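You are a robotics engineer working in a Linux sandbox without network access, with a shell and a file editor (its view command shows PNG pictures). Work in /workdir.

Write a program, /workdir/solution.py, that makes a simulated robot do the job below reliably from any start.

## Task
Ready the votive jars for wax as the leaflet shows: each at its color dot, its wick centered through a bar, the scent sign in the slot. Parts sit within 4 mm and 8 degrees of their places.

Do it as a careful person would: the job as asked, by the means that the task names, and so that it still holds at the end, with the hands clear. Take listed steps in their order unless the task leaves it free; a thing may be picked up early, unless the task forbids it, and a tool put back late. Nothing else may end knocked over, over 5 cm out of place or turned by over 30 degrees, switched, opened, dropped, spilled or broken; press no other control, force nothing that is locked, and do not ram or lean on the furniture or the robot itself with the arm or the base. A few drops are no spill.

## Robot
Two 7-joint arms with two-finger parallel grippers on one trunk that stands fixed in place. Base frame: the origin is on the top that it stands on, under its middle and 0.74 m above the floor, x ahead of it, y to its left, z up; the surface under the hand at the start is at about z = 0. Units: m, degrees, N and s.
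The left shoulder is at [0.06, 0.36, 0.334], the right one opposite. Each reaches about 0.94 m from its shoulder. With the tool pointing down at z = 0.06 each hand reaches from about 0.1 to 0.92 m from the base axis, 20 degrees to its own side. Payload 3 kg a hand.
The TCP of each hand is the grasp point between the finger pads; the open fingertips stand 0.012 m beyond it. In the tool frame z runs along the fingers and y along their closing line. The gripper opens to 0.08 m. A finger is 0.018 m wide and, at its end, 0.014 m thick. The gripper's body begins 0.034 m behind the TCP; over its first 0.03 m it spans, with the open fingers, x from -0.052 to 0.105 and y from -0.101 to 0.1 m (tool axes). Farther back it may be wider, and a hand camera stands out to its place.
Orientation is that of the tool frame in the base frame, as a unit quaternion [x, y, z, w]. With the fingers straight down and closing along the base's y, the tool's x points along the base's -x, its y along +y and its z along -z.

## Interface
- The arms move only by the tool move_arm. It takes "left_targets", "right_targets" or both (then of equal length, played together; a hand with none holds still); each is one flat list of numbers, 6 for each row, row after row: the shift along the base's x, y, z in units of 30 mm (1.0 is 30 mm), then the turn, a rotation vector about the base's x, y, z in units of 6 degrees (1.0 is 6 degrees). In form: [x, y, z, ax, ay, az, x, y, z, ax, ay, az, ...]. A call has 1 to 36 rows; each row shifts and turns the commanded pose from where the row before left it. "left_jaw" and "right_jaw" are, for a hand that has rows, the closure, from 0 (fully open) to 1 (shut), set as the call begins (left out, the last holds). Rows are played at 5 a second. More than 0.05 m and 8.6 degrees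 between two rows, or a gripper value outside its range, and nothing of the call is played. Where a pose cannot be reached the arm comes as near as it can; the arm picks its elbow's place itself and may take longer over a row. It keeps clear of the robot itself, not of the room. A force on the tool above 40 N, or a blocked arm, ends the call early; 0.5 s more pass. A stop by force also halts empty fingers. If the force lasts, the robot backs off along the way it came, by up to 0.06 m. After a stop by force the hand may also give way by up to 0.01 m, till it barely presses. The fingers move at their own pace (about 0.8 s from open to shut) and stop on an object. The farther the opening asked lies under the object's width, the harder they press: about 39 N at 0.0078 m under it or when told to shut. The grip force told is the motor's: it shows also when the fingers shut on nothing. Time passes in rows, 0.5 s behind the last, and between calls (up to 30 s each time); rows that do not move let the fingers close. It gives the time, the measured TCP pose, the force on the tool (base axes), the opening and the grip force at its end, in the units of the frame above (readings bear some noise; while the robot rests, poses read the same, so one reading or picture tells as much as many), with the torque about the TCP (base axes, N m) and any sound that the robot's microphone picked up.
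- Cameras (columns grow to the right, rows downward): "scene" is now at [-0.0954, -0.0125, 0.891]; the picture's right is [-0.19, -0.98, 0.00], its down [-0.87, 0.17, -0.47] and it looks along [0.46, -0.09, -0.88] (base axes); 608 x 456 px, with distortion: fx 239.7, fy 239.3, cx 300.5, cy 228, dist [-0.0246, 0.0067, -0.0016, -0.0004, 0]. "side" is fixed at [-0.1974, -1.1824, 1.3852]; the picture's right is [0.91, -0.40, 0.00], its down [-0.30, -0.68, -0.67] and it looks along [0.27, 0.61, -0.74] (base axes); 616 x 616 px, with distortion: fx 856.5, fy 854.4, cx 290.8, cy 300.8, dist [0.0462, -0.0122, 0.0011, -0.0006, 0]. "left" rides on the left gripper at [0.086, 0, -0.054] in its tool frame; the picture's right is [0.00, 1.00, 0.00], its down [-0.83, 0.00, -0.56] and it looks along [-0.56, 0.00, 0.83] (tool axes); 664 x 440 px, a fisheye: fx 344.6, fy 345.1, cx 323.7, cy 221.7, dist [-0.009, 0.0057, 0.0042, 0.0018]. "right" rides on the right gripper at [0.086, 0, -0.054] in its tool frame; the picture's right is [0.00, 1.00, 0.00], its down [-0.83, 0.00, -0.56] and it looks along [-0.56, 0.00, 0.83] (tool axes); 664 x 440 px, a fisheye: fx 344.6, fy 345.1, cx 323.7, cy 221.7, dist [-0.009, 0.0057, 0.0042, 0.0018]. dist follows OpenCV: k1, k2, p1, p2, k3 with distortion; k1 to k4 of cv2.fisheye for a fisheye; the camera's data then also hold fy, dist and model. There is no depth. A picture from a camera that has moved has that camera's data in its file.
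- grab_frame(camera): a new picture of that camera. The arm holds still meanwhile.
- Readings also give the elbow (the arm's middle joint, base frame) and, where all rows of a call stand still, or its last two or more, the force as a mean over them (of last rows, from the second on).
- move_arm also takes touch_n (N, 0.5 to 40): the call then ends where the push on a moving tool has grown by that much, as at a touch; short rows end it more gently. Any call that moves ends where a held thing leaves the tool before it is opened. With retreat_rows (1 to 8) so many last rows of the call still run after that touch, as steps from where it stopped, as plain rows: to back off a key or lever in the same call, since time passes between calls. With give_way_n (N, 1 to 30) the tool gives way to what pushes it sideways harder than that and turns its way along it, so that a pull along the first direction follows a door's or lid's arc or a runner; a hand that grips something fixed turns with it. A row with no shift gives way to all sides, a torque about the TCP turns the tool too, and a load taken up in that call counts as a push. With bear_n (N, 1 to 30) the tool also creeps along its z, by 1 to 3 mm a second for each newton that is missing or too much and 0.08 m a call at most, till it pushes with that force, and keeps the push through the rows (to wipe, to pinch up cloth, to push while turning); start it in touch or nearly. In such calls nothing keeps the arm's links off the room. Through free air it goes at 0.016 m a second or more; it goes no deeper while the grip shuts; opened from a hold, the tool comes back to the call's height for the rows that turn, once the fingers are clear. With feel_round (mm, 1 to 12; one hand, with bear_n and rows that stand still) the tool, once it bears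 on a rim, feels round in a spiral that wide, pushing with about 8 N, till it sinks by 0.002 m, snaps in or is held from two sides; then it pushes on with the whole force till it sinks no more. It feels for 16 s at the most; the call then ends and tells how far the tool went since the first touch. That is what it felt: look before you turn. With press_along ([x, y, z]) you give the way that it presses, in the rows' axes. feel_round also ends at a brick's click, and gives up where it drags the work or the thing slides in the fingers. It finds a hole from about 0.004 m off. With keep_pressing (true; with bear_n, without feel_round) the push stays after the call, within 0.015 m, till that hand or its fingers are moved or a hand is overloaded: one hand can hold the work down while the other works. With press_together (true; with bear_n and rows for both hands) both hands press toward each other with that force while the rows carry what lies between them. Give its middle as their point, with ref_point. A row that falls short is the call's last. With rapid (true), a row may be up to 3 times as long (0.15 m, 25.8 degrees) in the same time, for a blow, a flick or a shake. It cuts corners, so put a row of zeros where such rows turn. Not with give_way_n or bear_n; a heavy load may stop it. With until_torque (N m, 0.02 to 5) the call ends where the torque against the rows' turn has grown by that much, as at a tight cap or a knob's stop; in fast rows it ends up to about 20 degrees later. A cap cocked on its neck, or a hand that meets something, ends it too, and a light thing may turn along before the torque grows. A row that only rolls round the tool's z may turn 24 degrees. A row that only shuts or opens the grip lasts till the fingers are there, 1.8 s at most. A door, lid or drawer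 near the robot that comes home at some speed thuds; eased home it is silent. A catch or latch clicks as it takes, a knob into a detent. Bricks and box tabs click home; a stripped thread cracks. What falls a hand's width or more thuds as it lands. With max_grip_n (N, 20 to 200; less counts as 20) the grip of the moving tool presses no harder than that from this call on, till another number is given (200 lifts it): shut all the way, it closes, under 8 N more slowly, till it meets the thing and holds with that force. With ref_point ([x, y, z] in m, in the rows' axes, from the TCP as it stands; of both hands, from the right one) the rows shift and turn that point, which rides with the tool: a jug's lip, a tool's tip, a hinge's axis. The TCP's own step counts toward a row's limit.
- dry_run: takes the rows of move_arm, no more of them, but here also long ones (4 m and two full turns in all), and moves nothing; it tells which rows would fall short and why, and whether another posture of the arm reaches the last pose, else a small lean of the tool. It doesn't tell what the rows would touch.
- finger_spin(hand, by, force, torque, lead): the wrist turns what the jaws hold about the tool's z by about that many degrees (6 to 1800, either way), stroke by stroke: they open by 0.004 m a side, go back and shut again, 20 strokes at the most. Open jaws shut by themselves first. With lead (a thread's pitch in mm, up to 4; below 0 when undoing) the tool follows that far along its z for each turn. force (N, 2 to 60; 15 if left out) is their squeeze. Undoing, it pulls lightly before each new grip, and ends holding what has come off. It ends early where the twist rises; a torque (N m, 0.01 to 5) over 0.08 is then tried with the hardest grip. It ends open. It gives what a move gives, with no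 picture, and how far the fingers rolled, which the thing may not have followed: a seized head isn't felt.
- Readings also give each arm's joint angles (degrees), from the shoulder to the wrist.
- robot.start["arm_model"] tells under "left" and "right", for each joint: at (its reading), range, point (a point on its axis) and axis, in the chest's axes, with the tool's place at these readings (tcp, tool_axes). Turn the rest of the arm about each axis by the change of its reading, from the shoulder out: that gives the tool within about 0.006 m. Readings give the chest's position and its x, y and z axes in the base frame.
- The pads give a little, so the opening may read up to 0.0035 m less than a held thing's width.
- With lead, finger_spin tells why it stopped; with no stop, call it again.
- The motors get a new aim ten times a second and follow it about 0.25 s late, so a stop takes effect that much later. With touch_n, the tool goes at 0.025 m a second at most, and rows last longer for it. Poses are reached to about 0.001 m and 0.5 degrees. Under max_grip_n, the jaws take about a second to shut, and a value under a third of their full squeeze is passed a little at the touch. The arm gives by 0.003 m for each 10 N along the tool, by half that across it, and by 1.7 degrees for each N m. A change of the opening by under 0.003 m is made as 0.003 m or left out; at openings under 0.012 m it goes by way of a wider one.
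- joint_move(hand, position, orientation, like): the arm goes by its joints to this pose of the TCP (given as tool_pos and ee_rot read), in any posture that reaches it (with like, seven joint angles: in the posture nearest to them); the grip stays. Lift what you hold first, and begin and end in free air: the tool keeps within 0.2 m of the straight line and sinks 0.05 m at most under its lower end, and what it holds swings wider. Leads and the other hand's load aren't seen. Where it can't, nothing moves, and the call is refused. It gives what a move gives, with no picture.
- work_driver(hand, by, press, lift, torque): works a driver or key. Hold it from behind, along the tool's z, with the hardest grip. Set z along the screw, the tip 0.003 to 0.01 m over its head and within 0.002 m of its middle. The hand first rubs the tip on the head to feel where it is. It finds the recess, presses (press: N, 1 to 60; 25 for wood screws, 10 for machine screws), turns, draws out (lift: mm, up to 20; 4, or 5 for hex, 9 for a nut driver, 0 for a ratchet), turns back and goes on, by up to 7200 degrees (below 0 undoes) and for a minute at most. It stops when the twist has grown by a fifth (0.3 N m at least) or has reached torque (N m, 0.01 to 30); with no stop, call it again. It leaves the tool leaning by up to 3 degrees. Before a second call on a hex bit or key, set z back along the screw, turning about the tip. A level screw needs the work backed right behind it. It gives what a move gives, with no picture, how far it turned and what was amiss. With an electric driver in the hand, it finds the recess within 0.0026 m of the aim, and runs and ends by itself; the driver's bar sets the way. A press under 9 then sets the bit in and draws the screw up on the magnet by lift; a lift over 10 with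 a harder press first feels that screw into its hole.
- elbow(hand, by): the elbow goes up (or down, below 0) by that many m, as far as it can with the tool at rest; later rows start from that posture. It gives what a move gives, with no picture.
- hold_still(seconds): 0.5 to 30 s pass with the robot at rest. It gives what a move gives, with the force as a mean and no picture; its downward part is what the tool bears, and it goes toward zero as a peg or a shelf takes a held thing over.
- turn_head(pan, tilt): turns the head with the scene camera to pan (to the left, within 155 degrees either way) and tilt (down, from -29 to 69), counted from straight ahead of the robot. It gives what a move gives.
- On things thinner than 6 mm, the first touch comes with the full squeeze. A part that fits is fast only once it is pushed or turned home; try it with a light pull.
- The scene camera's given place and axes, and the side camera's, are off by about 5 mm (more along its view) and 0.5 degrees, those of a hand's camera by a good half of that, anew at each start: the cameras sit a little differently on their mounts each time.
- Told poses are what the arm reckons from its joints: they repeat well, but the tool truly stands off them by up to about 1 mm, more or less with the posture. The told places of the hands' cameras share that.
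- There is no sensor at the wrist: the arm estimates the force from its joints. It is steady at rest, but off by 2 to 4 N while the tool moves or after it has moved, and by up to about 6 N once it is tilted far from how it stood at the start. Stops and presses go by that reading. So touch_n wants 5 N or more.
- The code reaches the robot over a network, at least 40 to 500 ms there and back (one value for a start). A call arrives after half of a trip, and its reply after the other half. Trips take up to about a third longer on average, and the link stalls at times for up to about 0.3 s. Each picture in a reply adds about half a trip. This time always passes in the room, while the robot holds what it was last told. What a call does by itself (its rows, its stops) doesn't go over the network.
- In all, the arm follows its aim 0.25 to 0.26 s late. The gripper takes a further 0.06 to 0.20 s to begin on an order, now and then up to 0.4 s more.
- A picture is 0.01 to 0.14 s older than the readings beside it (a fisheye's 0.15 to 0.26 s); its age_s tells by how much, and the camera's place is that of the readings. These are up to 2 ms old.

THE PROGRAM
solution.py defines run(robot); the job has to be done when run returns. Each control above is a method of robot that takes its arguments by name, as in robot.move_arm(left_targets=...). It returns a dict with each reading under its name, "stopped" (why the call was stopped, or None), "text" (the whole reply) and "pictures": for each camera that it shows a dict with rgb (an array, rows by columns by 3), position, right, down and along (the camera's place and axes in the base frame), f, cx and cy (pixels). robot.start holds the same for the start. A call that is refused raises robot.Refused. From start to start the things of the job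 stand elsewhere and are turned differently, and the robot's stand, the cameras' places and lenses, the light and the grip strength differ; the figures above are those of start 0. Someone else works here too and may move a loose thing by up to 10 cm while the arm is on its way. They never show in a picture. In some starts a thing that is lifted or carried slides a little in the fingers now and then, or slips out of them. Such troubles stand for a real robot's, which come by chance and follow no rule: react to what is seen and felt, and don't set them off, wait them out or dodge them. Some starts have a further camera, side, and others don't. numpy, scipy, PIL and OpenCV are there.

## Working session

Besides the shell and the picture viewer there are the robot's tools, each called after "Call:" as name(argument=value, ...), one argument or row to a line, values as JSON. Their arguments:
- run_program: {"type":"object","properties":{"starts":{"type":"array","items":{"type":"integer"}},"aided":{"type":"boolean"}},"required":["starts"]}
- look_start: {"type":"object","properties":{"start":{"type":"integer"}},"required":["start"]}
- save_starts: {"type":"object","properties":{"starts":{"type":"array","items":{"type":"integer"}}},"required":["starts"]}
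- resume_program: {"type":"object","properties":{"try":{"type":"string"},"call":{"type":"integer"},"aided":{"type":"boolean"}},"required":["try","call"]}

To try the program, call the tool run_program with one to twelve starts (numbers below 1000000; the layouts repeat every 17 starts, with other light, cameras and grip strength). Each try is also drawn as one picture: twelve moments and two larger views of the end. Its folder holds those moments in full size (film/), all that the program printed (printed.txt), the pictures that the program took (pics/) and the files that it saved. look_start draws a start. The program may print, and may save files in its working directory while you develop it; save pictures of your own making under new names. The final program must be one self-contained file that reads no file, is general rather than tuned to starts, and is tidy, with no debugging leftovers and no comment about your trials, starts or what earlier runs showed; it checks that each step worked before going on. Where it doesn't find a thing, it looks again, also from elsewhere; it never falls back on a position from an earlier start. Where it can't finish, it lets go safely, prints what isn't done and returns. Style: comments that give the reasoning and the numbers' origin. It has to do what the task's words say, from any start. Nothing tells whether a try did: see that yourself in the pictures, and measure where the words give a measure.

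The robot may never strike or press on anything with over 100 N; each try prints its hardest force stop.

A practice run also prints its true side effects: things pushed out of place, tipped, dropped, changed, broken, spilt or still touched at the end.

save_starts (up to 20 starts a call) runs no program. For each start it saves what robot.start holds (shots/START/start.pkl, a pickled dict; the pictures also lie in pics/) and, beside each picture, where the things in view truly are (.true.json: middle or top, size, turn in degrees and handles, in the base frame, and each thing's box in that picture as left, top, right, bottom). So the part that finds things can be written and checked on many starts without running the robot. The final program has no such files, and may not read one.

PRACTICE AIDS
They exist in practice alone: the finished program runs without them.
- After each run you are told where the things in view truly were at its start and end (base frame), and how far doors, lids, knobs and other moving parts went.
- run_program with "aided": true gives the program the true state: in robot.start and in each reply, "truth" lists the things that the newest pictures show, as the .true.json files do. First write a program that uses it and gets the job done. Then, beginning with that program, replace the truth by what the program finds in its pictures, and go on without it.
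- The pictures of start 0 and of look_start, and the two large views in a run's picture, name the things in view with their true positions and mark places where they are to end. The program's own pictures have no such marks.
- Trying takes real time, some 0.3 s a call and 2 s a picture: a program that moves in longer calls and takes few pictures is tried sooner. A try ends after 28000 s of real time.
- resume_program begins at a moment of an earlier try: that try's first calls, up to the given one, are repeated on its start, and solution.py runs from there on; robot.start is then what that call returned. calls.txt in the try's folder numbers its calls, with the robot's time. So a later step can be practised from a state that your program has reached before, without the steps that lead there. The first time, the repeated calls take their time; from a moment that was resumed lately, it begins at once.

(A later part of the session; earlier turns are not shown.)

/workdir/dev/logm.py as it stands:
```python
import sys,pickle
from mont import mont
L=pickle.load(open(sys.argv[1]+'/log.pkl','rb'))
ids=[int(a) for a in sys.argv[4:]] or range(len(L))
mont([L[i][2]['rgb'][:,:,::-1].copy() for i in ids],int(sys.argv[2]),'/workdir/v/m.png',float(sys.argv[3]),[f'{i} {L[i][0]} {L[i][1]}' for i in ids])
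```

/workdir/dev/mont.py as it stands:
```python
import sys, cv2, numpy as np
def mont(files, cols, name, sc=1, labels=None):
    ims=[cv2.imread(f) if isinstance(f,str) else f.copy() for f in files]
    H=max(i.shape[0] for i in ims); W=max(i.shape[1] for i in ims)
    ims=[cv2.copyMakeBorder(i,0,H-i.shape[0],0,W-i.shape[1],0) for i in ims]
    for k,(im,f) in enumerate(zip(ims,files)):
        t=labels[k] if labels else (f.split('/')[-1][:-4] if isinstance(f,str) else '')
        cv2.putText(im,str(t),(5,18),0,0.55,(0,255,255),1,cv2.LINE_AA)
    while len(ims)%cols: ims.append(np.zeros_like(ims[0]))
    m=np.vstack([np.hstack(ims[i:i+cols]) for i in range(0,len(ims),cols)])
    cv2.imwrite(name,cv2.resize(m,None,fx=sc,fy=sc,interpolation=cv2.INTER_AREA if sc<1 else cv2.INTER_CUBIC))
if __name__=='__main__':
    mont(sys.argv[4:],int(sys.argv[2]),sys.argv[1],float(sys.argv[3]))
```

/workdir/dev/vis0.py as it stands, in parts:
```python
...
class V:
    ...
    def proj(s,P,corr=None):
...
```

View /workdir/v/m.png

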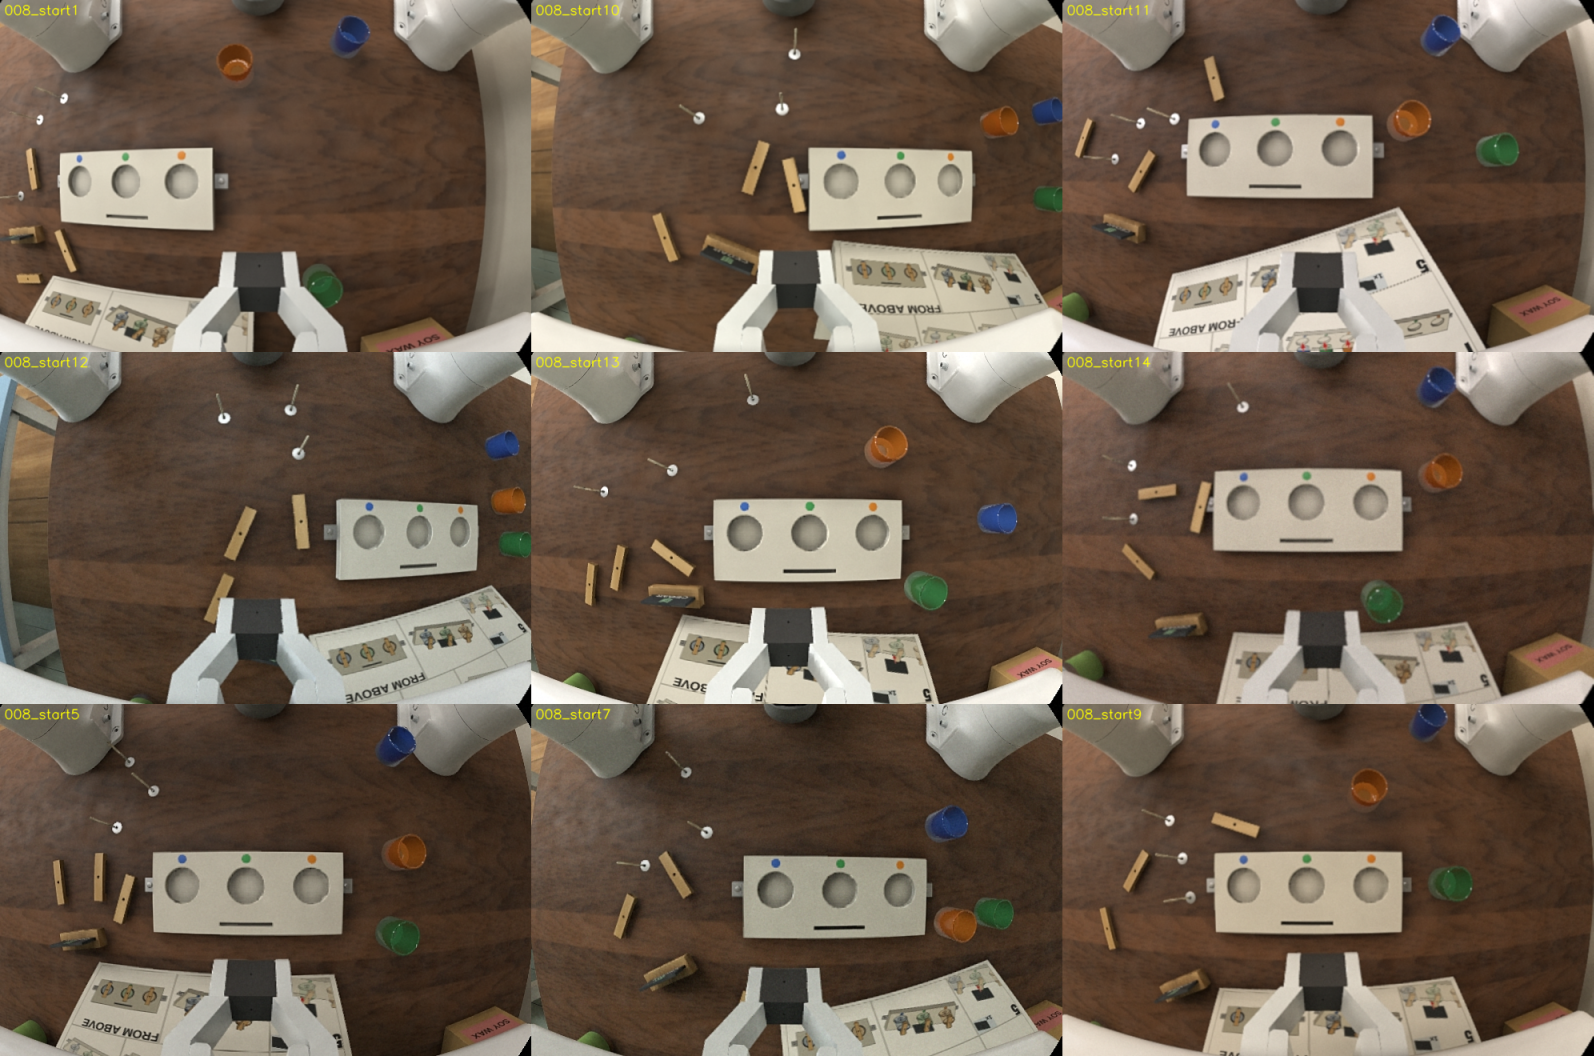

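```bash
cd /workdir; python3 dev/logm.py runs/005_start3 5 0.46; cp v/m.png v/m5.png; python3 dev/logm.py runs/006_start13 5 0.46
```

```text
(no output)
```

View /workdir/v/m5.png

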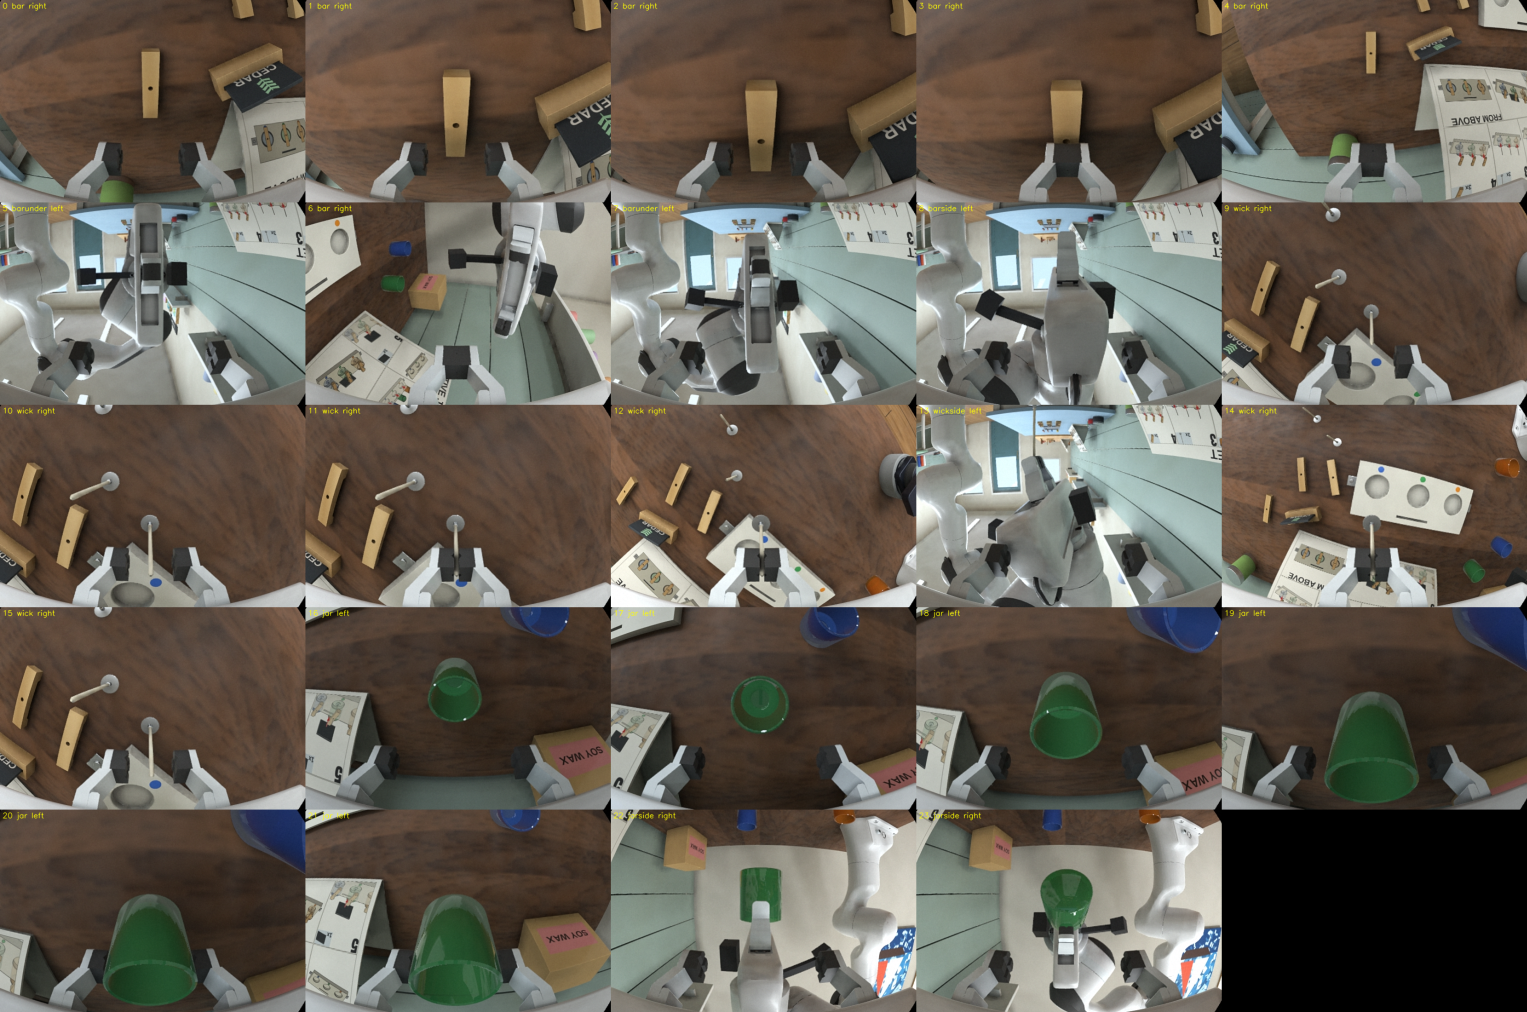

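View /workdir/v/m.png

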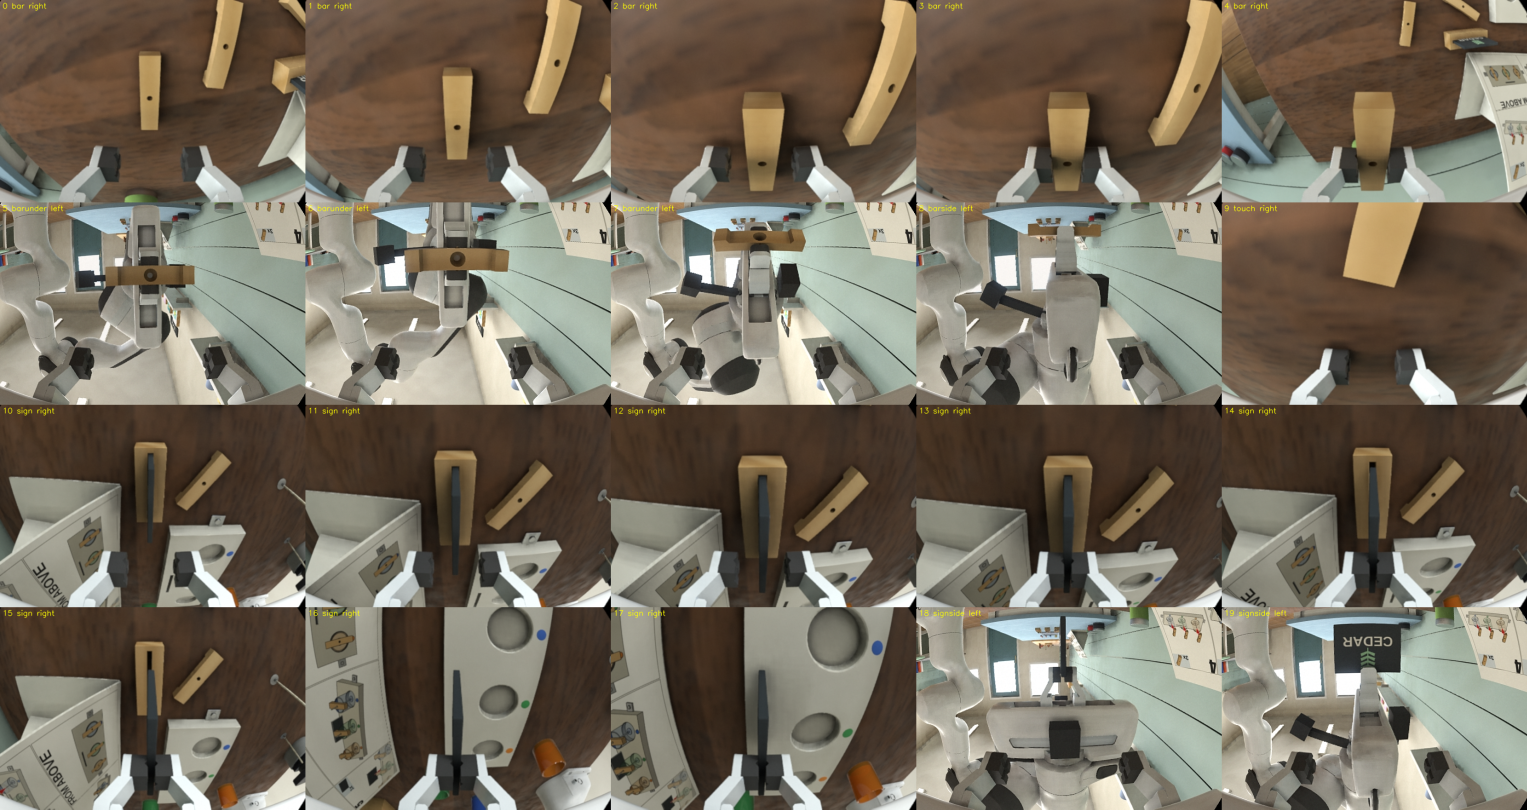

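```bash
cd /workdir/dev; python3 - <<'E'
from vis0 import *
from mont import mont
L=pickle.load(open('../runs/005_start3/log.pkl','rb'))
ims=[]
def crop(rgb,cx,cy,h,g=1.5):
    c=rgb[max(0,cy-h):cy+h,max(0,cx-h):cx+h]; c=np.clip(c.astype(float)*g,0,255).astype(np.uint8)
    return cv2.resize(c[:,:,::-1].copy(),(380,380),interpolation=cv2.INTER_CUBIC)
ims+= [crop(L[16][2]['rgb'],325,185,85),crop(L[17][2]['rgb'],325,215,85),crop(L[18][2]['rgb'],325,240,110),crop(L[21][2]['rgb'],325,300,130)]
for run,k in (('007_start0',3),('008_start13',7),('008_start7',7),('008_start11',7)):
    M=pickle.load(open(f'../runs/{run}/log.pkl','rb')); v=V(M[k][2])
    for t in M[k][3]['truth']:
        if t['name'].startswith(('amber','blue')):
            u=v.proj(t['centre']).astype(int); ims.append(crop(v.rgb,u[0],u[1],50))
mont(ims,4,'../v/m.png',1,['']*20)
E
```

```text
(no output)
```

View /workdir/v/m.png

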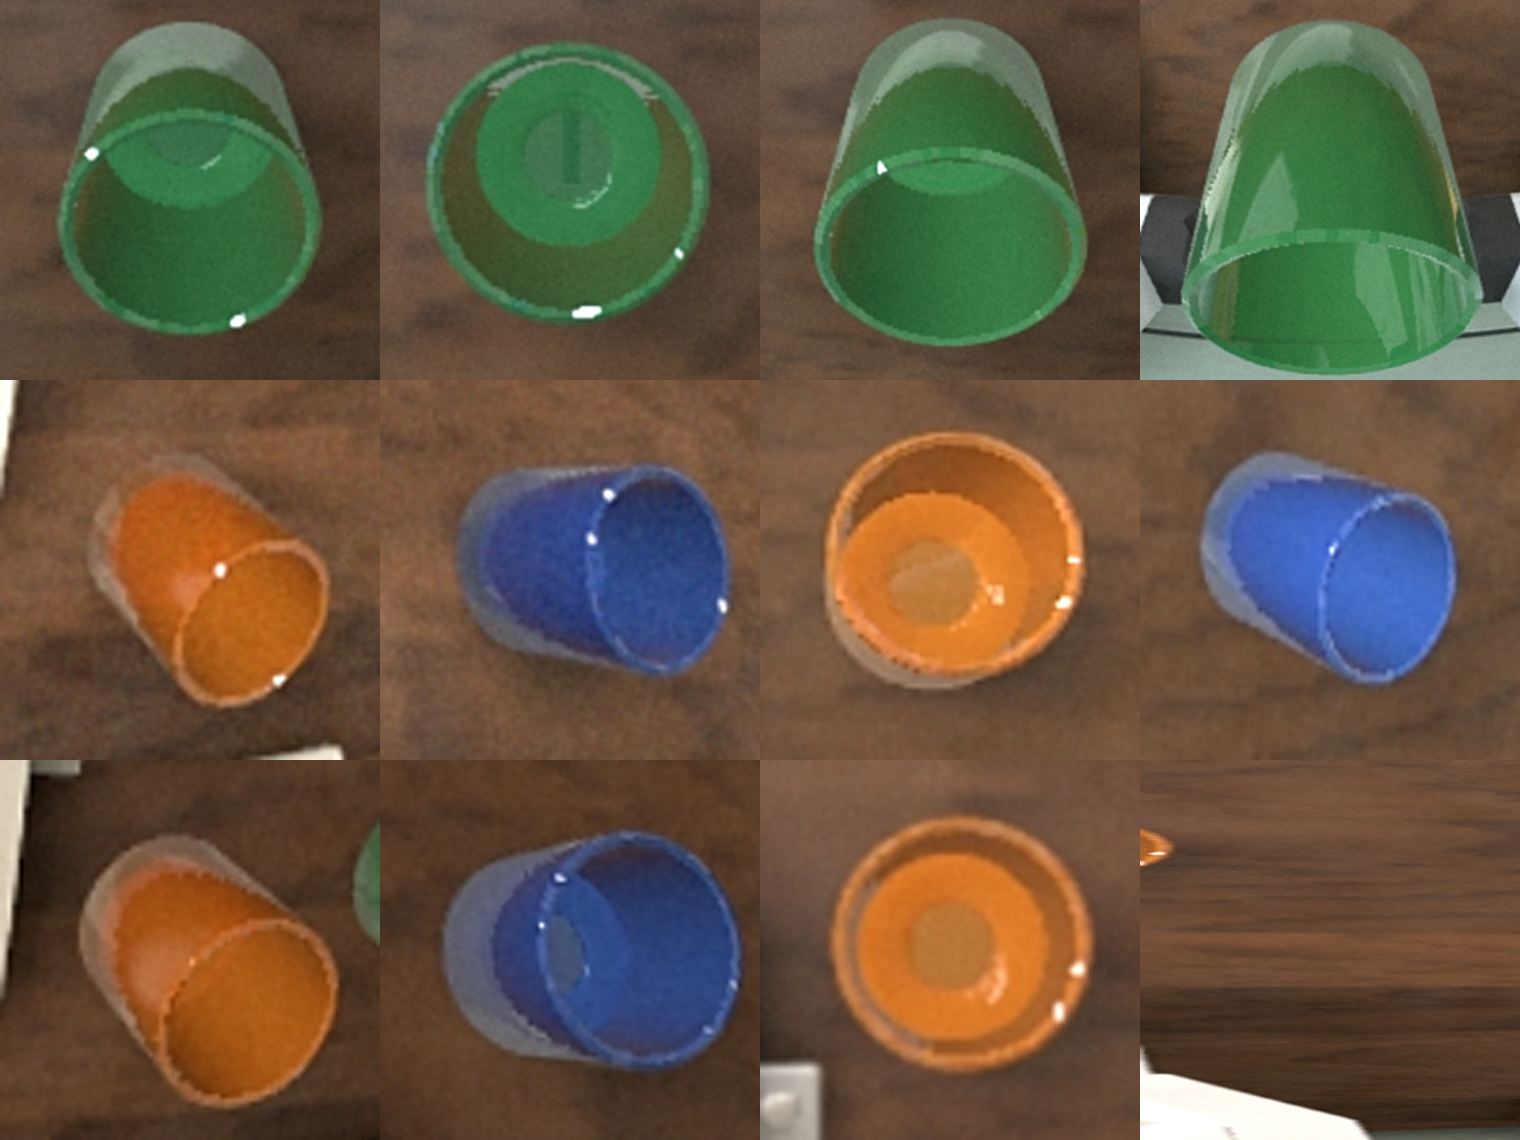

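```bash
cd /workdir/dev; python3 - <<'E'
from vis0 import *
np.set_printoptions(precision=2,suppress=True,linewidth=200)
for run in ('004_start4','005_start3','006_start13','008_start11'):
    L=pickle.load(open(f'../runs/{run}/log.pkl','rb'))
    print(run,[(l[1][0],int(l[2]['rgb'].mean()),int(np.percentile(l[2]['rgb'][:300].mean(2),30)),int(l[2]['rgb'][425:436,15:40].mean())) for l in L])
E
```

```text
004_start4 [('s', 111, 66, 183), ('r', 85, 51, 185), ('r', 94, 54, 178), ('r', 98, 55, 166), ('r', 102, 62, 138), ('r', 99, 53, 217), ('r', 105, 58, 230), ('r', 92, 50, 195), ('r', 105, 60, 153), ('l', 97, 59, 221), ('l', 120, 68, 232), ('l', 102, 56, 181), ('l', 112, 65, 148), ('l', 118, 65, 245), ('l', 105, 55, 143), ('l', 113, 62, 243), ('l', 127, 68, 197), ('r', 66, 49, 171), ('r', 62, 44, 163), ('r', 56, 40, 149), ('r', 86, 52, 180), ('l', 150, 130, 96), ('l', 149, 130, 87), ('l', 138, 107, 103)]
005_start3 [('r', 80, 60, 173), ('r', 84, 70, 189), ('r', 73, 63, 169), ('r', 75, 65, 173), ('r', 105, 66, 190), ('l', 139, 125, 100), ('r', 120, 63, 165), ('l', 142, 130, 103), ('l', 139, 127, 101), ('r', 82, 61, 209), ('r', 83, 66, 217), ('r', 84, 68, 222), ('r', 102, 73, 254), ('l', 150, 140, 110), ('r', 107, 70, 238), ('r', 84, 67, 220), ('l', 67, 44, 166), ('l', 69, 50, 206), ('l', 67, 49, 176), ('l', 58, 44, 167), ('l', 61, 46, 173), ('l', 84, 52, 186), ('r', 132, 113, 126), ('r', 133, 103, 127)]
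006_start13 [('r', 87, 65, 169), ('r', 90, 70, 176), ('r', 90, 70, 169), ('r', 87, 69, 165), ('r', 107, 67, 173), ('l', 140, 125, 102), ('l', 155, 132, 114), ('l', 155, 138, 119), ('l', 141, 133, 106), ('r', 85, 65, 202), ('r', 86, 50, 213), ('r', 81, 49, 209), ('r', 78, 48, 207), ('r', 75, 45, 196), ('r', 80, 46, 201), ('r', 89, 50, 217), ('r', 97, 47, 202), ('r', 97, 49, 203), ('l', 151, 144, 112), ('l', 146, 127, 111)]
008_start11 [('r', 97, 53, 195), ('r', 93, 57, 205), ('r', 87, 51, 171), ('r', 88, 48, 166), ('l', 108, 59, 211), ('l', 84, 50, 189), ('l', 103, 59, 230), ('l', 90, 51, 190)]
```

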